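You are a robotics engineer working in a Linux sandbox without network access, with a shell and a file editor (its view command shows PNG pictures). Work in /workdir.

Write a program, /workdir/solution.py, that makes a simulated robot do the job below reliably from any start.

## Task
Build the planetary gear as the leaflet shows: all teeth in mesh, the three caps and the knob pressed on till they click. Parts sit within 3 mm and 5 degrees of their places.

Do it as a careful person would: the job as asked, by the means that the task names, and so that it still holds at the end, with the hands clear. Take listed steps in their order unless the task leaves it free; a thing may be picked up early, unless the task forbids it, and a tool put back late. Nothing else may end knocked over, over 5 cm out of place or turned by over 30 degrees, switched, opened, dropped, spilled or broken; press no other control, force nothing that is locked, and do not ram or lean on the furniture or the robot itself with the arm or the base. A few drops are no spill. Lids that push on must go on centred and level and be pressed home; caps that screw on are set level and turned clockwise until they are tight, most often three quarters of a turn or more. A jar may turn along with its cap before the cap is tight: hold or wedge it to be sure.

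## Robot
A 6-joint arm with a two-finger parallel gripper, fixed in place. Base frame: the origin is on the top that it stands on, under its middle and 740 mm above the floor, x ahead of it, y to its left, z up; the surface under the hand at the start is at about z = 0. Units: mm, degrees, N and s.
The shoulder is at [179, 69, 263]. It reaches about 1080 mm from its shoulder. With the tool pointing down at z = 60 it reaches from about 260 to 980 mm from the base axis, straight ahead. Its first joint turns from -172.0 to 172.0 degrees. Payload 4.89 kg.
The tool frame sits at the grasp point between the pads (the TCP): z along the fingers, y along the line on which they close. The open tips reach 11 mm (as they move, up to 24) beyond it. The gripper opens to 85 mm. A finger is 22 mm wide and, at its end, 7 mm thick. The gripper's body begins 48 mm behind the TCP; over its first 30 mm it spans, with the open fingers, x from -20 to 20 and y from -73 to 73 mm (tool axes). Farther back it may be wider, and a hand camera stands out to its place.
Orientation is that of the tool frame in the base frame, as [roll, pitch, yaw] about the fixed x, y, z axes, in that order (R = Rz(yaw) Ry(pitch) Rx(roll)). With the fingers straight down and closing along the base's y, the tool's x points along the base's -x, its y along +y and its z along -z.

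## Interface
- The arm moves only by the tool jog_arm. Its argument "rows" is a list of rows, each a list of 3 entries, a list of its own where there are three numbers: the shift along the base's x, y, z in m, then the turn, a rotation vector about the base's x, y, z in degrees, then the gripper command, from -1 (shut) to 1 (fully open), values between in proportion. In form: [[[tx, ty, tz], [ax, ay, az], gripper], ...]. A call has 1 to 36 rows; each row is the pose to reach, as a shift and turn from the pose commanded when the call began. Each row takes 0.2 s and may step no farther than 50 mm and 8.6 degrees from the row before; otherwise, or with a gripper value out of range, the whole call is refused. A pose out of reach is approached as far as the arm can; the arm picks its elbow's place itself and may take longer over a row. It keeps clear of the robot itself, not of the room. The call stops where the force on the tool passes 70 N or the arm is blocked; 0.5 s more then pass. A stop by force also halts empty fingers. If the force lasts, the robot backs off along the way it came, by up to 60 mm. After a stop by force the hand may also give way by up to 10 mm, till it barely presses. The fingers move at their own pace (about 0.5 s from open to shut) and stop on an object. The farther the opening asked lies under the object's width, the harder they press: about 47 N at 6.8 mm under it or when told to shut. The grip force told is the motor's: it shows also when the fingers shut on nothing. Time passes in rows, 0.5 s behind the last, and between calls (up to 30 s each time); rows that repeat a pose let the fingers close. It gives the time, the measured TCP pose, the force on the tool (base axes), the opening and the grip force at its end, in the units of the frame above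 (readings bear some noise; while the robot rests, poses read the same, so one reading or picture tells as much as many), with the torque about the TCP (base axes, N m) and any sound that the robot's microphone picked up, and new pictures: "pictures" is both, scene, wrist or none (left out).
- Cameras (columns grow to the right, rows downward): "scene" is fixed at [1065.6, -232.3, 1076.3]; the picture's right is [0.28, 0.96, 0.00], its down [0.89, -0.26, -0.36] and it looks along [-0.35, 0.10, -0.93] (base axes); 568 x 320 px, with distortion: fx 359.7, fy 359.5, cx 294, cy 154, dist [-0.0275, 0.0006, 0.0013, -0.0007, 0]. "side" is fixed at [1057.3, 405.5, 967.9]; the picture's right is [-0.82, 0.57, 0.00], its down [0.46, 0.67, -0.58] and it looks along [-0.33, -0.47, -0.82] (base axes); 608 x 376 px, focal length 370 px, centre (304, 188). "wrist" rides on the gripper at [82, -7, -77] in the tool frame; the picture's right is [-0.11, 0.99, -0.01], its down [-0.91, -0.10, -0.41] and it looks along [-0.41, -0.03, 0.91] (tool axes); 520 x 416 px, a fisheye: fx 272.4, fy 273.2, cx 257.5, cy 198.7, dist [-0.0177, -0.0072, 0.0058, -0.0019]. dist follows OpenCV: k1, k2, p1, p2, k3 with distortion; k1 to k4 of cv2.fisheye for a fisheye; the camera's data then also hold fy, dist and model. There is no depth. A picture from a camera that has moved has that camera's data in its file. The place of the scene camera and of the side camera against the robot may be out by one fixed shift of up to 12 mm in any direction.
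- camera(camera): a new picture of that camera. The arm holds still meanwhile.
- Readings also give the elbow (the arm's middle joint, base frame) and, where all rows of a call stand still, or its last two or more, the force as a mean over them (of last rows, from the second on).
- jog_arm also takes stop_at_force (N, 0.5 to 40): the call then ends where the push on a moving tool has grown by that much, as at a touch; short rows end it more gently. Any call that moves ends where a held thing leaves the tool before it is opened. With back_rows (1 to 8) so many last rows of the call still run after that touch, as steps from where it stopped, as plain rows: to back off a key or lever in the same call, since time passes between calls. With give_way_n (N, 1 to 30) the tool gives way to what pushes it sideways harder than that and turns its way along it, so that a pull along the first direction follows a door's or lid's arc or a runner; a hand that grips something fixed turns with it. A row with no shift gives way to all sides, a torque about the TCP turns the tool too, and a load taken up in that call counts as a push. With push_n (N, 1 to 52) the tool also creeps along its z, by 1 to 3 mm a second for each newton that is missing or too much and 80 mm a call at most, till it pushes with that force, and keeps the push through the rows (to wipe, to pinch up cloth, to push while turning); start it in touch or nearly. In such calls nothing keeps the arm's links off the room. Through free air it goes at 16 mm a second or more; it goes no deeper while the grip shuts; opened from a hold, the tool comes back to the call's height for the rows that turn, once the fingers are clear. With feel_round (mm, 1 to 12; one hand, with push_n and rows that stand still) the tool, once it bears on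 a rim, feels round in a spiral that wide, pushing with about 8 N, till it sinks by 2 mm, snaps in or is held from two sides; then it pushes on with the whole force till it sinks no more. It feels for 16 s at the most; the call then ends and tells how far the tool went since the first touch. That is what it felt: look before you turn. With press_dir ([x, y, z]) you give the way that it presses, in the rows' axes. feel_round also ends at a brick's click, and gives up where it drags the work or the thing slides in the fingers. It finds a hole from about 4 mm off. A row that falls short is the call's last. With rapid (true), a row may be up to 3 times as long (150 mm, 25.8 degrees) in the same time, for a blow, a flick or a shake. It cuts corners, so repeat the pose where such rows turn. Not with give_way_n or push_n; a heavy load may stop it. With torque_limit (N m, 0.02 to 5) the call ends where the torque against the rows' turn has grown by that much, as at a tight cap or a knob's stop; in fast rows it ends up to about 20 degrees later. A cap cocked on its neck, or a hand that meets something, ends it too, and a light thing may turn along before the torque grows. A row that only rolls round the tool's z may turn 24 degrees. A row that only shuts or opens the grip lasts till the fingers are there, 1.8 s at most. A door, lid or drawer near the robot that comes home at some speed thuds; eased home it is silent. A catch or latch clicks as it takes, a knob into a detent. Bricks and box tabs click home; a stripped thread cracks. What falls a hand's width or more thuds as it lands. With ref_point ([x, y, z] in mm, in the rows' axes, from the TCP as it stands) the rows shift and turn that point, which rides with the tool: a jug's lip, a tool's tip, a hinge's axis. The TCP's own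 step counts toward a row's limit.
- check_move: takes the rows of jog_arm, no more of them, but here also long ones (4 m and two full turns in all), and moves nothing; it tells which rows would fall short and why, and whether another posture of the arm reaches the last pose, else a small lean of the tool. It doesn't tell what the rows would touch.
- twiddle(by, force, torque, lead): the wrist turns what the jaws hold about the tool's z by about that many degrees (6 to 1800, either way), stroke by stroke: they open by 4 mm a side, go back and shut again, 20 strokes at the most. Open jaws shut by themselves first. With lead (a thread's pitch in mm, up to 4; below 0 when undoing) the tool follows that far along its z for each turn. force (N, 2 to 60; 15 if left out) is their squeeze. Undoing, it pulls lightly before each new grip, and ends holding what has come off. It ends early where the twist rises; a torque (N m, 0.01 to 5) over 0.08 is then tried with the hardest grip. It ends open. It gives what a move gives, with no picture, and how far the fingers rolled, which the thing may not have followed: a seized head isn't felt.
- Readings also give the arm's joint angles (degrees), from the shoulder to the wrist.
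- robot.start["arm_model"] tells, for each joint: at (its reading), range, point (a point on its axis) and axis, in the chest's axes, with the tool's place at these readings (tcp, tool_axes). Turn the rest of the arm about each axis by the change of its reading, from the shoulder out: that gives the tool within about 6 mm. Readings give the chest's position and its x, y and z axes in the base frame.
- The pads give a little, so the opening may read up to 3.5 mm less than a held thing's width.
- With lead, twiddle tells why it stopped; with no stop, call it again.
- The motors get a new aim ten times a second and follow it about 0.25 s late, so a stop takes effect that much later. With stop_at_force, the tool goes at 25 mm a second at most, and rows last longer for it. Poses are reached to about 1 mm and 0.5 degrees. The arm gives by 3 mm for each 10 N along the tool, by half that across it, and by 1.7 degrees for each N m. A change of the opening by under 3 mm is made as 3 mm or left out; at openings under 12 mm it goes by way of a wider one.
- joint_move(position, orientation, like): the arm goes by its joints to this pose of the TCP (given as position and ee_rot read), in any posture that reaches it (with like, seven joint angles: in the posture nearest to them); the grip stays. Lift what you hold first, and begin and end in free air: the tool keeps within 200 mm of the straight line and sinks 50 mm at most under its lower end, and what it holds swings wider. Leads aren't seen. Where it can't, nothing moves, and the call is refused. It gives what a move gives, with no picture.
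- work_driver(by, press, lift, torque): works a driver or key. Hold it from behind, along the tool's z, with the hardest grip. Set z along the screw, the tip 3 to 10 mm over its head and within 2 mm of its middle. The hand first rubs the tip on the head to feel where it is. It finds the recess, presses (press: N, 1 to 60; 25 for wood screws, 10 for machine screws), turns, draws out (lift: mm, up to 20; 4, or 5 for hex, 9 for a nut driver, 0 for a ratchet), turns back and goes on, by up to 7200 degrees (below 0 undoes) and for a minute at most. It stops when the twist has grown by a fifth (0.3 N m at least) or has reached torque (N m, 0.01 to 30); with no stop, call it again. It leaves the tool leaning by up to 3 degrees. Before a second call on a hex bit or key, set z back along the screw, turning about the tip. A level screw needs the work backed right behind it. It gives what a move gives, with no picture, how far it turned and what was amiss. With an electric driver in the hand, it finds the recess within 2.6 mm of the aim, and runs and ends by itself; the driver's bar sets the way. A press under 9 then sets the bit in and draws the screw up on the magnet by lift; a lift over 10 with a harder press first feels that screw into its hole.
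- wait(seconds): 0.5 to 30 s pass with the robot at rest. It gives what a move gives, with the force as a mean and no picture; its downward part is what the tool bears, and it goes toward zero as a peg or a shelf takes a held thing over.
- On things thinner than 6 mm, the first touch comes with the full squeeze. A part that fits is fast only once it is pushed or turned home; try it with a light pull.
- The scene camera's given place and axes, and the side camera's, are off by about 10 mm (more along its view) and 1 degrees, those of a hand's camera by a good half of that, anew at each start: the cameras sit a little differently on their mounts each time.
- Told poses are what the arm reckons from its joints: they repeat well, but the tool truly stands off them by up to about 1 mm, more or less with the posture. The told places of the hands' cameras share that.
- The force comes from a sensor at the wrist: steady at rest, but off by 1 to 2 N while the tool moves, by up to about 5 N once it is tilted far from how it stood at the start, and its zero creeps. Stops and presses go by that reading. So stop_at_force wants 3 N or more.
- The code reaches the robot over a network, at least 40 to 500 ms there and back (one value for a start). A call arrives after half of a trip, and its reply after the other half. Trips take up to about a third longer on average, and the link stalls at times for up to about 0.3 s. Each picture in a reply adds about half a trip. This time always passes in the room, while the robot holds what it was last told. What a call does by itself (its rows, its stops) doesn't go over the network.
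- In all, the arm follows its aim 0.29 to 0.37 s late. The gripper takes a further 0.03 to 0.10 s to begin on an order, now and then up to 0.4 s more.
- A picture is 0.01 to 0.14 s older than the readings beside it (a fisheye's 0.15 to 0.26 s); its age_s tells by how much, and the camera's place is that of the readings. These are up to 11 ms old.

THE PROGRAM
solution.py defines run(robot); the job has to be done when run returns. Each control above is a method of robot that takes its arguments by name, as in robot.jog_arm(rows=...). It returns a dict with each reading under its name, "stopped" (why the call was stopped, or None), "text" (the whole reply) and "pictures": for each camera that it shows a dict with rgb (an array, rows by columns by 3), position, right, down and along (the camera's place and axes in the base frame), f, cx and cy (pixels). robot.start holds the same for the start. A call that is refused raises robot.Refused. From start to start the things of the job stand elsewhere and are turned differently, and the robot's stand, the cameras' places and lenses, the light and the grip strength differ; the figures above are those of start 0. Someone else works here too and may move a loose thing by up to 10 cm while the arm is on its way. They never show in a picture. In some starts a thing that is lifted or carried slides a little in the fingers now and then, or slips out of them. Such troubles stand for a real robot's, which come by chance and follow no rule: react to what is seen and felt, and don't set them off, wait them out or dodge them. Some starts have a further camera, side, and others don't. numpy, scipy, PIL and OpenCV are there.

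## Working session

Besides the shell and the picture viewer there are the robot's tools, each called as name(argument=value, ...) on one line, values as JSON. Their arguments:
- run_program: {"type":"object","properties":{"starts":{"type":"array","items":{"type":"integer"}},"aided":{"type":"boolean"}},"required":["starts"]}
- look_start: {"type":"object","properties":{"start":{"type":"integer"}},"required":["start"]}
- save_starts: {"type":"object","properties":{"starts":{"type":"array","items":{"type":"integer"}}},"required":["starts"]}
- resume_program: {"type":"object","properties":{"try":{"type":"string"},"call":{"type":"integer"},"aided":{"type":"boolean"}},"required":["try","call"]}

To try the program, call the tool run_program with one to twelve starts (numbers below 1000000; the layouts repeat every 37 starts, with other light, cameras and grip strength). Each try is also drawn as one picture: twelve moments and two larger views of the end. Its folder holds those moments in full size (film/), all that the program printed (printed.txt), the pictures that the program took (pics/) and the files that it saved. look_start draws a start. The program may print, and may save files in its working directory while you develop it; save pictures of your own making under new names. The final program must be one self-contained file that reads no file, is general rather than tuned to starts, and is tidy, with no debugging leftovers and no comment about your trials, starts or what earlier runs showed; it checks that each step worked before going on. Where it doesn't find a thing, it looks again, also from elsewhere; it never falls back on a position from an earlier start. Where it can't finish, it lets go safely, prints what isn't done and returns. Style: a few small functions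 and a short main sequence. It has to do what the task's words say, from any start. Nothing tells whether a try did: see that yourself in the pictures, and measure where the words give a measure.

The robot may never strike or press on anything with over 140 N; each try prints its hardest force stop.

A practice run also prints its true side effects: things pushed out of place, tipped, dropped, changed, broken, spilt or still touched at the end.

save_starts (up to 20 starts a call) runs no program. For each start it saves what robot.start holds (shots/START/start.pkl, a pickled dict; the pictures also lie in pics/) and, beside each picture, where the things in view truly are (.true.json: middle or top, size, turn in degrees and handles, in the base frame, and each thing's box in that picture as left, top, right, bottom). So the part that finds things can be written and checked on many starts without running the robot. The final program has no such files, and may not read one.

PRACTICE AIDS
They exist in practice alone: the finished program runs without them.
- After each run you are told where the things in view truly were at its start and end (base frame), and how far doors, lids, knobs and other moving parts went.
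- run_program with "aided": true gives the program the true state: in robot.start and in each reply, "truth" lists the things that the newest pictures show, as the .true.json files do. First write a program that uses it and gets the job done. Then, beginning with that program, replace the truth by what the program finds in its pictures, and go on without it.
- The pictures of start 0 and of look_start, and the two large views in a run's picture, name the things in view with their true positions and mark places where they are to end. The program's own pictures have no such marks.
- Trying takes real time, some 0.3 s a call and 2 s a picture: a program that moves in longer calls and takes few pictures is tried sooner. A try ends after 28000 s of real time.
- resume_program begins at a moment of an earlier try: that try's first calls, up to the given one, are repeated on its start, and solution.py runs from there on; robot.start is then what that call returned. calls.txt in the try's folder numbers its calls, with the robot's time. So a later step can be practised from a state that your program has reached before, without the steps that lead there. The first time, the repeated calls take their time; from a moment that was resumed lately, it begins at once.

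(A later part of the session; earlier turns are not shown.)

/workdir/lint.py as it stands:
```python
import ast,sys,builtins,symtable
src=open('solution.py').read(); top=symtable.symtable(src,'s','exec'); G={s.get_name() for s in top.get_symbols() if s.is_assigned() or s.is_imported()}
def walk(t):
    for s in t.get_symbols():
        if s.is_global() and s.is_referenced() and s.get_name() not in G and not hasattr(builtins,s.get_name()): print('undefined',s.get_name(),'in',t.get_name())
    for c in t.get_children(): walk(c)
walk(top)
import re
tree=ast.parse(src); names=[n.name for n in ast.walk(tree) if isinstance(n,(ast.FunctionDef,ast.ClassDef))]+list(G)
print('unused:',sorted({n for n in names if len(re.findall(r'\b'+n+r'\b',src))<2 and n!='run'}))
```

run_program(starts=[5,12,13,14,16,17,19,20,23,24,25,34], aided=true)

```text
start 5: the program ran to its end; ended at 873 s after 457 calls; force stops 0; side effects: none; picture: runs/019_start5/film.png
truly, at the start (base frame, mm): ring gear middle [836.0, -252.0, -3.0], turned -79.0 degrees; planet gear middle [549.0, -359.0, 3.0], turned 23.0 degrees; planet gear middle [508.0, -78.0, 3.0], turned 133.0 degrees; planet gear middle [273.0, -268.0, 3.0], turned -50.0 degrees; sun gear middle [433.0, -238.0, 24.0], turned -68.0 degrees; planet carrier middle [420.0, 8.0, -5.0], turned -79.0 degrees; axle cap middle [885.0, -33.0, -2.0], turned -139.0 degrees; axle cap middle [618.0, -389.0, -2.0], turned -21.0 degrees; axle cap middle [296.0, -452.0, -2.0], turned 133.0 degrees; drive knob middle [728.0, -115.0, 2.0], turned -62.0 degrees; gear leaflet middle [607.0, -513.0, 125.0], turned -175.0 degrees
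truly, at the end (base frame, mm): ring gear middle [582.0, -236.0, 9.0], turned -94.0 degrees; planet gear middle [586.0, -276.0, 15.0], turned 22.0 degrees; planet gear middle [545.0, -219.0, 15.0], turned -26.0 degrees; planet gear middle [615.0, -212.0, 15.0], turned -27.0 degrees; sun gear middle [582.0, -236.0, 36.0], turned -8.0 degrees; planet carrier middle [590.0, -230.0, 33.0], turned -55.0 degrees; axle cap middle [545.0, -219.0, 47.0], turned 137.0 degrees; axle cap middle [585.0, -276.0, 47.0], turned -17.0 degrees; axle cap middle [615.0, -213.0, 47.0], turned -55.0 degrees; drive knob middle [582.0, -236.0, 72.0], turned -88.0 degrees; gear leaflet middle [607.0, -513.0, 125.0], turned -175.0 degrees
Going on with the ring: the part slipped out of the fingers.
Going on with the planet: the part slipped out of the fingers.
Going on with the planet: the planet has to be stood upright first.
Going on with the sun: the part slipped out of the fingers.
The planetary gear is built.

start 12: the program ran to its end; ended at 801 s after 458 calls; force stops 0; side effects: none; picture: runs/019_start12/film.png
truly, at the start (base frame, mm): ring gear middle [675.0, -332.0, 2.0], turned 57.0 degrees; planet gear middle [860.0, 164.0, 8.0], turned -168.0 degrees; planet gear middle [570.0, 417.0, 8.0], turned 47.0 degrees; planet gear middle [842.0, 24.0, 8.0], turned -114.0 degrees; sun gear middle [878.0, -156.0, 29.0], turned -12.0 degrees; planet carrier middle [626.0, 270.0, 1.0], turned -43.0 degrees; axle cap middle [526.0, -135.0, 3.0], turned 48.0 degrees; axle cap middle [730.0, -117.0, 3.0], turned -134.0 degrees; axle cap middle [697.0, -128.0, 3.0], turned -74.0 degrees; drive knob middle [708.0, 435.0, 7.0], turned 77.0 degrees
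truly, at the end (base frame, mm): ring gear middle [671.0, 30.0, 14.0], turned -143.0 degrees; planet gear middle [687.0, -6.0, 20.0], turned -126.0 degrees; planet gear middle [694.0, 62.0, 20.0], turned -30.0 degrees; planet gear middle [631.0, 35.0, 20.0], turned -125.0 degrees; sun gear middle [671.0, 30.0, 40.0], turned 8.0 degrees; planet carrier middle [677.0, 38.0, 38.0], turned -37.0 degrees; axle cap middle [694.0, 62.0, 51.0], turned 61.0 degrees; axle cap middle [632.0, 35.0, 51.0], turned -143.0 degrees; axle cap middle [687.0, -6.0, 51.0], turned -53.0 degrees; drive knob middle [671.0, 30.0, 76.0], turned 84.0 degrees; gear leaflet middle [410.0, 162.0, 131.0], turned 82.0 degrees
Going on with the planet: the part slipped out of the fingers.
Going on with the sun: the part slipped out of the fingers.
Going on with the cap: the part slipped out of the fingers.
Going on with the knob: the part slipped out of the fingers.
Going on with the knob: the knob has to be stood upright first.
The planetary gear is built.

start 13: the program ran to its end; ended at 1307 s after 744 calls; force stops 0; side effects: none; picture: runs/019_start13/film.png
truly, at the start (base frame, mm): ring gear middle [625.0, -78.0, -2.0], turned 139.0 degrees; planet gear middle [769.0, 426.0, 4.0], turned -105.0 degrees; planet gear middle [885.0, 438.0, 4.0], turned 146.0 degrees; planet gear middle [863.0, 624.0, 4.0], turned -5.0 degrees; sun gear middle [781.0, 126.0, 24.0], turned -160.0 degrees; planet carrier middle [667.0, 585.0, -4.0], turned -74.0 degrees; axle cap middle [813.0, -75.0, -1.0], turned -92.0 degrees; axle cap middle [829.0, 174.0, -1.0], turned 26.0 degrees; axle cap middle [776.0, 358.0, -1.0], turned -166.0 degrees; drive knob middle [645.0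, 414.0, 3.0], turned -36.0 degrees; gear leaflet middle [440.0, 304.0, 115.0], turned 80.0 degrees
truly, at the end (base frame, mm): ring gear middle [704.0, 259.0, 10.0], turned 139.0 degrees; planet gear middle [666.0, 264.0, 15.0], turned -8.0 degrees; planet gear middle [719.0, 224.0, 15.0], turned -153.0 degrees; planet gear middle [727.0, 291.0, 15.0], turned 15.0 degrees; sun gear middle [704.0, 260.0, 35.0], turned -138.0 degrees; planet carrier middle [708.0, 251.0, 33.0], turned -156.0 degrees; axle cap middle [740.0, 261.0, 10.0], turned -168.0 degrees; axle cap middle [719.0, 225.0, 45.0], turned -43.0 degrees; axle cap middle [666.0, 264.0, 45.0], turned 98.0 degrees; drive knob middle [645.0, 414.0, 3.0], turned -36.0 degrees; gear leaflet middle [440.0, 304.0, 115.0], turned 80.0 degrees
Going on with the ring: the part slipped out of the fingers.
Going on with the planet: the part slipped out of the fingers.
Going on with the sun: the part slipped out of the fingers.
Going on with the cap: the part slipped out of the fingers.
Going on with the cap: the part slipped out of the fingers.
Going on with the cap: no cap is in sight.
Going on with the cap: no cap is in sight.
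Going on with the cap: no cap is in sight.
Going on with the cap: no cap is in sight.
Going on with the cap: no cap is in sight.
^^^^^^^^^^^^^^^^
RuntimeError: harness: step takes too long

start 14: the program ran to its end; ended at 726 s after 424 calls; force stops 0; side effects: none; picture: runs/019_start14/film.png
truly, at the start (base frame, mm): ring gear middle [610.0, 3.0, -2.0], turned -165.0 degrees; planet gear middle [821.0, 392.0, 4.0], turned -4.0 degrees; planet gear middle [577.0, 659.0, 4.0], turned -166.0 degrees; planet gear middle [544.0, 214.0, 4.0], turned -1.0 degrees; sun gear middle [741.0, 79.0, 26.0], turned 35.0 degrees; planet carrier middle [654.0, 504.0, -4.0], turned -104.0 degrees; axle cap middle [790.0, 203.0, -1.0], turned -76.0 degrees; axle cap middle [665.0, 175.0, -1.0], turned -25.0 degrees; axle cap middle [700.0, 172.0, -1.0], turned 96.0 degrees; drive knob middle [854.0, 503.0, 3.0], turned 22.0 degrees; gear leaflet middle [392.0, 308.0, 121.0], turned 94.0 degrees
truly, at the end (base frame, mm): ring gear middle [678.0, 329.0, 11.0], turned -107.0 degrees; planet gear middle [636.0, 326.0, 17.0], turned -92.0 degrees; planet gear middle [697.0, 367.0, 17.0], turned -164.0 degrees; planet gear middle [702.0, 294.0, 17.0], turned -69.0 degrees; sun gear middle [679.0, 329.0, 39.0], turned 50.0 degrees; planet carrier middle [685.0, 320.0, 36.0], turned -146.0 degrees; axle cap middle [697.0, 367.0, 50.0], turned -52.0 degrees; axle cap middle [636.0, 326.0, 50.0], turned 1.0 degrees; axle cap middle [702.0, 294.0, 50.0], turned 123.0 degrees; drive knob middle [679.0, 329.0, 76.0], turned 17.0 degrees; gear leaflet middle [392.0, 308.0, 121.0], turned 94.0 degrees
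Going on with the planet: the part slipped out of the fingers.
Going on with the cap: the part slipped out of the fingers.
Going on with the cap: the cap has to be stood upright first.
The planetary gear is built.

start 16: the program ran to its end; ended at 1442 s after 689 calls; force stops 0; side effects: none; picture: runs/019_start16/film.png
truly, at the start (base frame, mm): ring gear middle [712.0, -55.0, 3.0], turned 78.0 degrees; planet gear middle [628.0, 367.0, 9.0], turned -41.0 degrees; planet gear middle [752.0, 586.0, 9.0], turned 154.0 degrees; planet gear middle [861.0, 98.0, 9.0], turned 171.0 degrees; sun gear middle [975.0, -109.0, 28.0], turned 28.0 degrees; planet carrier middle [763.0, 435.0, 1.0], turned -51.0 degrees; axle cap middle [846.0, 235.0, 4.0], turned 113.0 degrees; axle cap middle [657.0, 481.0, 4.0], turned -61.0 degrees; axle cap middle [917.0, 190.0, 4.0], turned 92.0 degrees; drive knob middle [601.0, 241.0, 8.0], turned -179.0 degrees; gear leaflet middle [425.0, 234.0, 119.0], turned 87.0 degrees
truly, at the end (base frame, mm): ring gear middle [719.0, 214.0, 14.0], turned -34.0 degrees; planet gear middle [681.0, 213.0, 20.0], turned -71.0 degrees; planet gear middle [737.0, 246.0, 20.0], turned 169.0 degrees; planet gear middle [738.0, 181.0, 20.0], turned -119.0 degrees; sun gear middle [719.0, 213.0, 39.0], turned -16.0 degrees; planet carrier middle [724.0, 222.0, 37.0], turned -30.0 degrees; axle cap middle [681.0, 213.0, 49.0], turned 81.0 degrees; axle cap middle [643.0, -112.0, 4.0], turned 91.0 degrees; axle cap middle [738.0, 181.0, 49.0], turned 33.0 degrees; drive knob middle [601.0, 241.0, 8.0], turned -179.0 degrees; gear leaflet middle [425.0, 234.0, 119.0], turned 87.0 degrees
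Going on with the planet: the part slipped out of the fingers.
Going on with the planet: the part slipped out of the fingers.
Going on with the planet: the planet has to be stood upright first.
Going on with the planet: the planet has moved.
Going on with the cap: the part slipped out of the fingers.
Going on with the cap: the cap has to be stood upright first.
Going on with the cap: the part slipped out of the fingers.
Going on with the cap: the cap has moved.
Going on with the cap: the cap has moved.
Going on with the cap: the cap has to be stood upright first.
Going on with the cap: the cap has to be stood upright first.
Going on with the cap: the cap has to be stood upright first.
Going on with the cap: the part slipped out of the fingers.
Going on with the cap: the cap has to be stood upright first.
^^^^^^^^^^^^^^^^
RuntimeError: harness: step takes too long

start 17: the program ran to its end; ended at 815 s after 437 calls; force stops 0; side effects: none; picture: runs/019_start17/film.png
truly, at the start (base frame, mm): ring gear middle [254.0, 796.0, 3.0], turned -71.0 degrees; planet gear middle [307.0, 226.0, 9.0], turned 96.0 degrees; planet gear middle [291.0, 436.0, 9.0], turned -91.0 degrees; planet gear middle [213.0, 388.0, 9.0], turned 150.0 degrees; sun gear middle [96.0, 605.0, 30.0], turned -22.0 degrees; planet carrier middle [-11.0, 399.0, 1.0], turned 3.0 degrees; axle cap middle [50.0, 532.0, 4.0], turned 176.0 degrees; axle cap middle [277.0, 966.0, 4.0], turned 77.0 degrees; axle cap middle [43.0, 761.0, 4.0], turned 20.0 degrees; drive knob middle [323.0, 316.0, 8.0], turned 168.0 degrees; gear leaflet middle [503.0, 580.0, 121.0], turned -82.0 degrees
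truly, at the end (base frame, mm): ring gear middle [220.0, 603.0, 15.0], turned -127.0 degrees; planet gear middle [201.0, 568.0, 21.0], turned 179.0 degrees; planet gear middle [259.0, 605.0, 21.0], turned -61.0 degrees; planet gear middle [198.0, 637.0, 21.0], turned 156.0 degrees; sun gear middle [220.0, 603.0, 41.0], turned -38.0 degrees; planet carrier middle [215.0, 612.0, 39.0], turned 32.0 degrees; axle cap middle [256.0, 573.0, 16.0], turned 79.0 degrees; axle cap middle [277.0, 966.0, 4.0], turned 77.0 degrees; axle cap middle [43.0, 761.0, 4.0], turned 20.0 degrees; drive knob middle [323.0, 316.0, 8.0], turned 168.0 degrees; gear leaflet middle [503.0, 580.0, 121.0], turned -82.0 degrees
Going on with the cap: the part slipped out of the fingers.
Going on with the cap: the hand cannot get at the cap.
Going on with the cap: the hand cannot get at the cap.
Going on with the cap: the hand cannot get at the cap.
Going on with the cap: the hand cannot get at the cap.
Going on with the cap: the hand cannot get at the cap.
Going on with the cap: the hand cannot get at the cap.
Going on with the cap: the hand cannot get at the cap.
Going on with the cap: the hand cannot get at the cap.
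^^^^^^^^^^^^^^^^
RuntimeError: harness: step takes too long

start 19: the program ran to its end; ended at 1198 s after 657 calls; force stops 0; side effects: none; picture: runs/019_start19/film.png
truly, at the start (base frame, mm): ring gear middle [585.0, -66.0, -3.0], turned 79.0 degrees; planet gear middle [539.0, 74.0, 3.0], turned -155.0 degrees; planet gear middle [806.0, 376.0, 3.0], turned 53.0 degrees; planet gear middle [556.0, 323.0, 3.0], turned -106.0 degrees; sun gear middle [944.0, -59.0, 25.0], turned 76.0 degrees; planet carrier middle [546.0, 453.0, -5.0], turned -76.0 degrees; axle cap middle [790.0, 115.0, -2.0], turned 56.0 degrees; axle cap middle [782.0, 303.0, -2.0], turned 129.0 degrees; axle cap middle [681.0, 554.0, -2.0], turned -144.0 degrees; drive knob middle [792.0, 43.0, 2.0], turned 93.0 degrees; gear leaflet middle [383.0, 221.0, 117.0], turned 91.0 degrees
truly, at the end (base frame, mm): ring gear middle [676.0, 208.0, 10.0], turned 80.0 degrees; planet gear middle [698.0, 174.0, 16.0], turned -143.0 degrees; planet gear middle [693.0, 244.0, 16.0], turned -95.0 degrees; planet gear middle [634.0, 205.0, 16.0], turned 169.0 degrees; sun gear middle [675.0, 207.0, 37.0], turned 84.0 degrees; planet carrier middle [680.0, 217.0, 34.0], turned -26.0 degrees; axle cap middle [725.0, 157.0, 25.0], turned 36.0 degrees; axle cap middle [634.0, 204.0, 48.0], turned 130.0 degrees; axle cap middle [699.0, 173.0, 48.0], turned -150.0 degrees; drive knob middle [792.0, 43.0, 2.0], turned 93.0 degrees; gear leaflet middle [383.0, 221.0, 117.0], turned 91.0 degrees
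Going on with the planet: the part slipped out of the fingers.
Going on with the cap: the part slipped out of the fingers.
Going on with the cap: no cap is in sight.
Going on with the cap: no cap is in sight.
Going on with the cap: no cap is in sight.
Going on with the cap: no cap is in sight.
Going on with the cap: no cap is in sight.
^^^^^^^^^^^^^^^^
RuntimeError: harness: step takes too long

start 20: the program ran to its end; ended at 994 s after 550 calls; force stops 0; side effects: none; picture: runs/019_start20/film.png
truly, at the start (base frame, mm): ring gear middle [552.0, -34.0, 4.0], turned -28.0 degrees; planet gear middle [667.0, 625.0, 10.0], turned 67.0 degrees; planet gear middle [817.0, 423.0, 10.0], turned 111.0 degrees; planet gear middle [620.0, 494.0, 10.0], turned -158.0 degrees; sun gear middle [787.0, -89.0, 31.0], turned 132.0 degrees; planet carrier middle [516.0, 600.0, 2.0], turned -148.0 degrees; axle cap middle [718.0, 157.0, 5.0], turned 138.0 degrees; axle cap middle [631.0, 120.0, 5.0], turned 1.0 degrees; axle cap middle [599.0, 728.0, 5.0], turned -160.0 degrees; drive knob middle [907.0, 236.0, 9.0], turned -114.0 degrees; gear leaflet middle [425.0, 302.0, 123.0], turned 85.0 degrees
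truly, at the end (base frame, mm): ring gear middle [677.0, 313.0, 16.0], turned -33.0 degrees; planet gear middle [697.0, 349.0, 22.0], turned 23.0 degrees; planet gear middle [637.0, 312.0, 22.0], turned 25.0 degrees; planet gear middle [699.0, 279.0, 22.0], turned 96.0 degrees; sun gear middle [678.0, 313.0, 43.0], turned 78.0 degrees; planet carrier middle [683.0, 304.0, 41.0], turned -148.0 degrees; axle cap middle [637.0, 312.0, 54.0], turned 50.0 degrees; axle cap middle [698.0, 278.0, 54.0], turned -119.0 degrees; axle cap middle [697.0, 349.0, 54.0], turned 158.0 degrees; drive knob middle [678.0, 313.0, 79.0], turned 52.0 degrees; gear leaflet middle [425.0, 302.0, 123.0], turned 85.0 degrees
Going on with the sun: the part slipped out of the fingers.
Going on with the sun: the sun has to be stood upright first.
Going on with the cap: the part slipped out of the fingers.
Going on with the cap: the cap has to be stood upright first.
Going on with the knob: the part slipped out of the fingers.
Going on with the knob: the knob has to be stood upright first.
Going on with the knob: the knob has to be stood upright first.
The planetary gear is built.

start 23: the program ran to its end; ended at 1378 s after 766 calls; force stops 0; side effects: none; picture: runs/019_start23/film.png
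truly, at the start (base frame, mm): ring gear middle [837.0, -399.0, 3.0], turned 120.0 degrees; planet gear middle [828.0, -265.0, 8.0], turned -169.0 degrees; planet gear middle [401.0, -399.0, 8.0], turned -175.0 degrees; planet gear middle [584.0, -131.0, 8.0], turned -44.0 degrees; sun gear middle [678.0, -135.0, 28.0], turned -110.0 degrees; planet carrier middle [105.0, -404.0, 1.0], turned 147.0 degrees; axle cap middle [680.0, -193.0, 4.0], turned 80.0 degrees; axle cap middle [236.0, -142.0, 4.0], turned 168.0 degrees; axle cap middle [911.0, -219.0, 4.0], turned 151.0 degrees; drive knob middle [452.0, -142.0, 7.0], turned -138.0 degrees; gear leaflet middle [510.0, -557.0, 134.0], turned -179.0 degrees
truly, at the end (base frame, mm): ring gear middle [538.0, -279.0, 14.0], turned 134.0 degrees; planet gear middle [504.0, -260.0, 20.0], turned -100.0 degrees; planet gear middle [570.0, -259.0, 20.0], turned -126.0 degrees; planet gear middle [538.0, -317.0, 20.0], turned -122.0 degrees; sun gear middle [537.0, -279.0, 40.0], turned -136.0 degrees; planet carrier middle [537.0, -288.0, 37.0], turned -179.0 degrees; axle cap middle [538.0, -317.0, 50.0], turned -3.0 degrees; axle cap middle [572.0, -316.0, 17.0], turned 136.0 degrees; axle cap middle [570.0, -259.0, 50.0], turned 83.0 degrees; drive knob middle [452.0, -142.0, 7.0], turned -138.0 degrees; gear leaflet middle [510.0, -557.0, 134.0], turned -179.0 degrees
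Going on with the cap: the part slipped out of the fingers.
Going on with the cap: the cap has to be stood upright first.
Going on with the cap: the cap has to be stood upright first.
Going on with the cap: the part slipped out of the fingers.
Going on with the cap: no cap is in sight.
Going on with the cap: no cap is in sight.
Going on with the cap: no cap is in sight.
Going on with the cap: no cap is in sight.
Going on with the cap: no cap is in sight.
^^^^^^^^^^^^^^^^
RuntimeError: harness: step takes too long

start 24: the program ran to its end; ended at 1021 s after 555 calls; force stops 0; side effects: none; picture: runs/019_start24/film.png
truly, at the start (base frame, mm): ring gear middle [824.0, -369.0, 1.0], turned 12.0 degrees; planet gear middle [331.0, -9.0, 7.0], turned -92.0 degrees; planet gear middle [271.0, -388.0, 7.0], turned -4.0 degrees; planet gear middle [260.0, -296.0, 7.0], turned 169.0 degrees; sun gear middle [700.0, -212.0, 27.0], turned -11.0 degrees; planet carrier middle [138.0, -307.0, -1.0], turned 143.0 degrees; axle cap middle [741.0, -59.0, 2.0], turned 39.0 degrees; axle cap middle [635.0, -369.0, 2.0], turned -33.0 degrees; axle cap middle [795.0, -137.0, 2.0], turned -16.0 degrees; drive knob middle [277.0, -121.0, 6.0], turned -48.0 degrees
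truly, at the end (base frame, mm): ring gear middle [503.0, -246.0, 13.0], turned -73.0 degrees; planet gear middle [537.0, -226.0, 19.0], turned -79.0 degrees; planet gear middle [469.0, -227.0, 19.0], turned -55.0 degrees; planet gear middle [503.0, -285.0, 19.0], turned -175.0 degrees; sun gear middle [503.0, -246.0, 39.0], turned -43.0 degrees; planet carrier middle [504.0, -256.0, 36.0], turned -180.0 degrees; axle cap middle [537.0, -226.0, 49.0], turned 126.0 degrees; axle cap middle [503.0, -285.0, 49.0], turned -140.0 degrees; axle cap middle [469.0, -226.0, 49.0], turned 144.0 degrees; drive knob middle [503.0, -246.0, 74.0], turned 49.0 degrees; gear leaflet middle [517.0, -540.0, 125.0], turned -178.0 degrees
Going on with the planet: the part slipped out of the fingers.
Going on with the planet: the planet has to be stood upright first.
Going on with the cap: the part slipped out of the fingers.
Going on with the cap: the part slipped out of the fingers.
Going on with the knob: the part slipped out of the fingers.
Going on with the knob: the knob has to be stood upright first.
Going on with the knob: the knob has to be stood upright first.
The planetary gear is built.

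start 25: the program ran to its end; ended at 530 s after 320 calls; force stops 0; side effects: none; picture: runs/019_start25/film.png
truly, at the start (base frame, mm): ring gear middle [589.0, 1.0, -3.0], turned 139.0 degrees; planet gear middle [763.0, 540.0, 3.0], turned -45.0 degrees; planet gear middle [633.0, 591.0, 3.0], turned 101.0 degrees; planet gear middle [847.0, 58.0, 3.0], turned -147.0 degrees; sun gear middle [768.0, 449.0, 24.0], turned -151.0 degrees; planet carrier middle [609.0, 504.0, -5.0], turned 86.0 degrees; axle cap middle [704.0, 752.0, -2.0], turned -152.0 degrees; axle cap middle [811.0, 317.0, -2.0], turned 104.0 degrees; axle cap middle [875.0, -21.0, -2.0], turned -88.0 degrees; drive knob middle [551.0, 209.0, 2.0], turned -31.0 degrees; gear leaflet middle [385.0, 401.0, 114.0], turned 91.0 degrees
truly, at the end (base frame, mm): ring gear middle [682.0, 281.0, 9.0], turned 140.0 degrees; planet gear middle [641.0, 280.0, 15.0], turned 172.0 degrees; planet gear middle [702.0, 316.0, 15.0], turned 31.0 degrees; planet gear middle [703.0, 246.0, 15.0], turned 174.0 degrees; sun gear middle [682.0, 280.0, 36.0], turned -170.0 degrees; planet carrier middle [672.0, 280.0, 34.0], turned 91.0 degrees; axle cap middle [702.0, 316.0, 47.0], turned 14.0 degrees; axle cap middle [642.0, 280.0, 47.0], turned -123.0 degrees; axle cap middle [703.0, 245.0, 47.0], turned -124.0 degrees; drive knob middle [682.0, 280.0, 73.0], turned -20.0 degrees; gear leaflet middle [385.0, 401.0, 114.0], turned 91.0 degrees
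Going on with the cap: the part slipped out of the fingers.
The planetary gear is built.

start 34: the program ran to its end; ended at 643 s after 372 calls; force stops 0; side effects: none; picture: runs/019_start34/film.png
truly, at the start (base frame, mm): ring gear middle [618.0, -437.0, 4.0], turned -79.0 degrees; planet gear middle [642.0, 1.0, 10.0], turned 146.0 degrees; planet gear middle [915.0, -20.0, 10.0], turned 137.0 degrees; planet gear middle [597.0, -60.0, 10.0], turned -60.0 degrees; sun gear middle [526.0, -242.0, 31.0], turned -35.0 degrees; planet carrier middle [693.0, 192.0, 2.0], turned 63.0 degrees; axle cap middle [770.0, -118.0, 5.0], turned 103.0 degrees; axle cap middle [962.0, -410.0, 5.0], turned 136.0 degrees; axle cap middle [807.0, -427.0, 5.0], turned -100.0 degrees; drive knob middle [773.0, 129.0, 9.0], turned -55.0 degrees; gear leaflet middle [372.0, -194.0, 135.0], turned 88.0 degrees
truly, at the end (base frame, mm): ring gear middle [662.0, -208.0, 16.0], turned -32.0 degrees; planet gear middle [682.0, -243.0, 22.0], turned 32.0 degrees; planet gear middle [683.0, -173.0, 22.0], turned 128.0 degrees; planet gear middle [622.0, -207.0, 22.0], turned -110.0 degrees; sun gear middle [663.0, -208.0, 43.0], turned -28.0 degrees; planet carrier middle [668.0, -199.0, 40.0], turned -31.0 degrees; axle cap middle [622.0, -207.0, 54.0], turned 90.0 degrees; axle cap middle [683.0, -174.0, 54.0], turned 26.0 degrees; axle cap middle [682.0, -243.0, 54.0], turned 7.0 degrees; drive knob middle [663.0, -208.0, 79.0], turned -121.0 degrees; gear leaflet middle [372.0, -194.0, 135.0], turned 88.0 degrees
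Going on with the knob: the part slipped out of the fingers.
Going on with the knob: the knob has to be stood upright first.
The planetary gear is built.
```

```bash
cd /workdir && ls && wc -l src/*.py && cat build.sh && cat src/h_bench.py
```

```text
bak
build.sh
dev.py
ed.py
ex
lint.py
mont.py
pics
runs
shots
solution.py
src
start0
summ.py
t1.py
t10.py
t11.py
t12.py
t13.py
t14.py
t15.py
t16.py
t17.py
t18.py
t19.py
t2.py
t20.py
t21.py
t22.py
t23.py
t24.py
t25.py
t26.py
t3.py
t4.py
t5.py
t6.py
t7.py
t8.py
t9.py
tab.py
tr.py
v
  100 src/a_geometry.py
   97 src/b_shapes.py
  190 src/c_vision.py
  143 src/d_kinematics.py
   72 src/e_survey.py
  118 src/f_spot.py
  128 src/g_arm.py
  224 src/h_bench.py
  299 src/i_work.py
 1371 total
#!/bin/bash
# build.sh dev|final
cd /workdir
if [ "$1" = final ]; then cat src/[a-y]_*.py | grep -v ' #D$' > solution.py; else cat src/[a-y]_*.py ex/log.py $2 > solution.py; fi
mkdir -p bak; tar czf bak/src_$(date +%d%H%M%S).tgz src
python3 -c "import solution"; wc -l solution.py
python3 lint.py
# ---------------------------------------------------------------- what is where on the bench

# The edge agreement from which a part counts as recognised in a close view.
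SURE = {"ring": 0.25, "planet": 0.25, "sun": 0.23, "carrier": 0.4, "cap": 0.5, "knob": 0.33}


class Bench:
    """The plate, the kit's shapes, the parts that lie about and those that are fitted."""

    def __init__(self, arm):
        self.arm, self.loose, self.fitted, self.level = arm, [], {}, -5
        self.mishap, self.without_caps = False, None
        arm.rise(360 - arm.pose[2, 3])
        views = self.find_plate()
        leaflet = match_leaflet(views, leaflet_guesses(self.plate), self.level)
        self.fence_leaflet(leaflet, margin=18)
        self.measure_plate(views[-1])
        self.fence_plate()
        close = arm.look_at(apply(self.leaflet, (65, 0, 110)), 290, -10, yaw_of(self.leaflet))
        self.fence_leaflet(match_leaflet([close], [leaflet], self.level), margin=5)
        self.note(views[-1])
        for side in (-330, 330):
            self.scan(self.beside_plate(0, side))

    def find_plate(self):
        arm = self.arm
        for way in (0, -60, 60, -30):
            views = arm.room_views() + [arm.view()]
            for guess in plate_guesses(views):
                with suppress(Trouble):
                    view = arm.look_at((*guess, 0), 360, -10)
                    match, self.plate, self.scale = match_plate(view, guess)
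                    log("plate guess", guess, match, ps(self.plate)) #D
                    if match > 0.4:
                        return views + [view]
            arm.look_at((*polar(600, way), 0), 420, -10)
        raise Trouble("the base plate is not in sight")

    def fence_leaflet(self, leaflet, margin):
        x, y, way, width = leaflet
        self.leaflet = frame((x, y, self.level), (0, 0, way))
        log("leaflet", ps(self.leaflet), width, len(SHOTS) - 1) #D
        half, depth = width / 2 + 5 + margin, LEAFLET_DEPTH * width
        self.arm.room.fixtures.update(
            face=block(self.leaflet @ frame(turn=(0, -LEAFLET_SLOPE, 0)), (0, -half, -3 * margin),
                       (LEAFLET_LENGTH * width + margin, half, margin)),
            back=block(self.leaflet, (0.3 * width, -half, 0), (depth + margin, half, 0.5 * width)),
            rail=block(self.leaflet, (depth - 10, -2000, -50), (2000, 2000, 90)))

    def measure_plate(self, first):
        """Views the plate from several sides, which also shows how the camera sits on the hand."""
        arm, facing = self.arm, yaw_of(self.arm.pose) + 180
        arm.room.fixtures["bench"] = floor(85)
        views = [first] + [arm.look_at(self.plate[:3, 3], 150, 20, facing + turn, slant)
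                           for turn, slant in ((0, 0), (0, 20), (90, -20), (180, 20), (180, -10))]
        for _ in range(2):
            self.plate, self.scale, arm.mount_error = calibrate(views, self.plate, self.scale)
        self.shapes, self.level = kit_shapes(self.scale), self.plate[2, 3] - 11.5 * self.scale
        self.plate = max(alike(self.shapes["plate"], self.plate),
                         key=lambda pose: agreement(views, self.shapes["axles"], pose))
        log("plate", ps(self.plate), self.scale, step_between(frame(), arm.mount_error), np.array([v.agreement(self.shapes["plate"], self.plate) for v in views])) #D
        if agreement(views, self.shapes["axles"], self.plate) < 0.2:
            raise Trouble("the base plate could not be measured")

    def fence_plate(self):
        body, lugs = np.multiply([(95, 95, 0), (117, 11.5, -5.5)], self.scale)
        fixtures = self.arm.room.fixtures
        fixtures.update(bench=floor(self.level - 0.5), pin=post(self.plate, 4, 27 * self.scale),
                        plate=block(self.plate, (*-body[:2], -20), body),
                        lugs=block(self.plate, (*-lugs[:2], -20), lugs))
        fixtures.update({angle: post(self.place(angle, 0), 5, 47.5 * self.scale) for angle in AXLE_ANGLES})

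    def place(self, axle, height):
        """The pose at a height on one of the axles, or on the middle pin."""
        spot = (0, 0) if axle is None else polar(AXLE_RADIUS, axle)
        return self.plate @ frame(at_height(spot, height) * self.scale)

    def beside_plate(self, back, side):
        """The spot so far from the plate towards the leaflet and along it."""
        return self.plate[:2, 3] + self.leaflet[:2, :2] @ (back, side)

    def scan(self, spot):
        with suppress(Trouble):
            self.note(self.arm.look_at((*spot, self.level), 300, -10))

    def in_sight(self, view, spot):
        """Whether the view shows this spot of the bench and what is round it."""
        point, eye = at_height(spot, self.level + 12), view.pose[:3, 3]
        screens = [self.arm.room.fixtures[name] for name in ("stand", "column", "face", "back", "rail")]
        return (norm(spot - self.plate[:2, 3]) < 680 and norm(spot - eye[:2]) < 1.15 * eye[2]
                and view.colours(point + at_height(disc(22), 0)[None])[1].all()
                and distances(screens, at_height(np.linspace(point, eye, 40), 0)).min() > 0)

    def is_built_in(self, kind, spot):
        """Whether a blot is explained by the plate or by a part that is fitted."""
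        x, y = np.abs(apply(inv(self.plate), (*spot, 0))[:2]) / self.scale
        return (kind == "cap" and max(x, y) < 97 or kind == "carrier" and np.hypot(x, y - 106) < 16
                or any(step.kind == kind and norm(pose[:2, 3] - spot) < 20 for step, pose in self.fitted.items()))

    def note(self, view):
        """Brings the list of loose parts up to date with what the view shows."""
        fresh = []
        for kind, spot, strength in blots(view, self.level, self.scale):
            if not self.is_built_in(kind, spot) and self.in_sight(view, spot):
                pose, match = fit_upright(view, self.shapes[kind], frame((*spot, self.level)), 14)
                pose = pose if match > 0.6 * SURE[kind] else frame((*spot, self.level))
                fresh.append(Sighting(kind, pose, strength + min(match / SURE[kind], 1) / 2))
        unseen = [part for part in self.loose if not self.in_sight(view, part.pose[:2, 3])]
        self.loose = []
        for part in sorted(fresh, key=lambda part: 0.2 * (part.kind == "cap") - part.match) + unseen:
            if all(norm(part.pose[:2, 3] - other.pose[:2, 3]) > max(14, 0.5 * self.shapes[other.kind].radius + 8)
                   for other in self.loose):
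                self.loose.append(part)
        self.fence_loose()
        log("  loose", view.n, " ".join(f"{p.kind}({p.pose[0,3]:.0f},{p.pose[1,3]:.0f}){p.match:.1f}" for p in self.loose if p.match > 0.9)) #D

    def posts(self, kind, pose):
        """The part as obstacles."""
        return [block(pose @ turn, *sizes) for turn, *sizes in self.shapes[kind].lumps]

    def fence_loose(self, without=None):
        self.loose = [part for part in self.loose if part is not without]
        self.arm.room.loose = [each for part in self.loose if part.match > LIKELY
                               for each in self.posts(part.kind, part.pose)]

    def record(self, step, pose, view):
        self.fitted[step], self.mishap = pose, False
        self.arm.room.fixtures.update({(step, k): each for k, each in enumerate(self.posts(step.kind, pose))})
        if step.kind == "carrier":
            self.without_caps = view

    def is_sunk(self, kind, pose):
        """Whether a part in this pose would be inside the bench or something on the plate."""
        rims = self.shapes[kind].some_rims
        inner = rims + 4.5 * unit(rims.mean(0) - rims)
        return distances(list(self.arm.room.fixtures.values()), moved_balls(pose, at_height(inner, 0))).min() < -2

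    def examine(self, part):
        """Looks closely at a sighting; gives the part's pose and the views that show it."""
        kind = part.kind
        self.fence_loose(without=part)
        view = self.arm.look_at(part.pose[:3, 3], *((125, 40) if kind == "ring" else (105, 70)))
        self.note(view)
        near = [(norm(seen.pose[:2, 3] - part.pose[:2, 3]), seen) for seen in self.loose if seen.kind == kind]
        for seen in by_cost(pair for pair in near if pair[0] < 35):
            plain = view.agreement(self.shapes[kind], seen.pose) > SURE[kind] + 0.1 * (kind == "cap")
            log("  examine", view.n, ps(seen.pose), round(view.agreement(self.shapes[kind], seen.pose), 2)) #D
            pose, views = seen.pose, [view]
            if self.mishap or not plain:
                pose, views = self.look_round(kind, pose[:2, 3], view)
            self.fence_loose(without=seen)
            return self.right_way_up(kind, pose, view), views
        raise Trouble(f"there is no {kind} here")

    def look_round(self, kind, spot, above):
        """Finds a part that lies any way up near the spot, by views from all sides."""
        shape, facing, foot = self.shapes[kind], yaw_of(self.arm.pose) + 180, at_height(spot, self.level)
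        views = [above] + [self.arm.look_at(foot + (0, 0, 15), 80 + shape.radius, 10, facing + turn, -10)
                           for turn in (0, 120, 240)]
        is_sunk = partial(self.is_sunk, kind)
        poses = (rolled_poses(views, shape, foot, np.multiply((0, 11.5, 25, 50), self.scale)) if kind == "cap"
                 else outlined_poses(views, kind, shape, foot))
        poses = sorted(poses, key=is_sunk)[:10]
        pose = likeliest(views, shape, poses + level_poses(views, shape, poses[0]), is_sunk)
        log("  any way", views[-1].n, ps(pose), round(agreement(views, shape, pose), 2), truth(self.arm, kind, pose)); REC.append(("any", kind, [v.n for v in views], (spot, 0), pose, list(self.arm.room.fixtures.values()))) #D
        if agreement(views, shape, pose) < 0.5 * SURE[kind] or is_sunk(pose):
            raise Trouble(f"there is no {kind} here")
        return pose, views

    def right_way_up(self, kind, pose, above):
        """Settles which end is the top where the outline cannot tell; a cap has a hole under it."""
        flipped = pose @ frame((0, 0, self.shapes[kind].height), (180, 0, 0))
        if kind in ("ring", "carrier", "cap") and tilt_of(pose) > 90:
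            pose, flipped = flipped, pose
        if kind != "cap":
            return pose
        ends = [(above, flipped)]
        if tilt_of(pose) < 12:
            pose = frame((*(pose + flipped)[:2, 3] / 2, pose[2, 3]))
        elif tilt_of(pose) > 45:
            ends = [(self.arm.look_at(end[:3, 3], 60, 0, bearing(end[:, 2]), -32), end) for end in (flipped, pose)]
        plain = [view.light(end, 1) / view.light(end, 5.5) for view, end in ends] + [0.7]
        log("  ends", [v.n for v, _ in ends], np.array(plain)); REC.append(("ends", [(v.n, e) for v, e in ends])) #D
        return pose if plain[0] > plain[1] else flipped

    def cap_among_gears(self):
        """Finds a cap on the plate, which is as dark as it is, by what has changed there."""
        self.arm.travel(self.without_caps.tool)
        view, ground = self.arm.view(), apply(self.plate, at_height(grid(0, 95 * self.scale, 1), 12))
        (old, was_shown), (new, shown) = self.without_caps.colours(ground), view.colours(ground)
        for cap in (apply(pose, (0, 0, 7)) for step, pose in self.fitted.items() if step.kind == "cap"):
            shown &= norm(view.pixels(ground) - view.pixels(cap), axis=-1) > 22
        ratio = np.log((new + 20) / (old + 20))
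        change = np.minimum(norm(ratio - np.median(ratio[shown], axis=0), axis=-1), 0.5)
        change = band_mean(change, shown & was_shown, 0, 8)
        spot = ground.reshape(-1, 3)[change.argmax()]
        log("  change", self.without_caps.n, view.n, spot, change.max(), np.percentile(change, 95), truth(self.arm, "cap", frame(spot))) #D
        if change.max() < 0.2:
            raise Trouble("nothing has fallen on the plate")
        above = self.arm.look_at(spot, 105, 70)
        pose, views = self.look_round("cap", spot[:2], above)
        return self.right_way_up("cap", pose, above), views

    def find(self, kind):
        """The pose of a loose part of this kind and close views of it; searches the bench if need be."""
        if kind == "cap" and self.mishap:
            with suppress(Trouble):
                return self.cap_among_gears()
        places = [(0, 0), (0, -330), (0, 330), *product((-130, 90), (-450, -170, 170, 450))]
        empty = []
        while places:
            least = LIKELY - 0.08 * max(9 - len(places), 0)
            parts = by_cost((norm(part.pose[:2, 3] - self.plate[:2, 3]) - 2000 * min(part.match, 1.1), part)
                            for part in self.loose if part.kind == kind and part.match > least
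                            and all(norm(part.pose[:2, 3] - spot) > 20 for spot in empty))
            if parts and len(empty) < 15:
                empty.append(parts[0].pose[:2, 3])
                with suppress(Trouble):
                    return self.examine(parts[0])
            else:
                self.scan(self.beside_plate(*places.pop(0)))
        raise Trouble(f"no {kind} is in sight")
```

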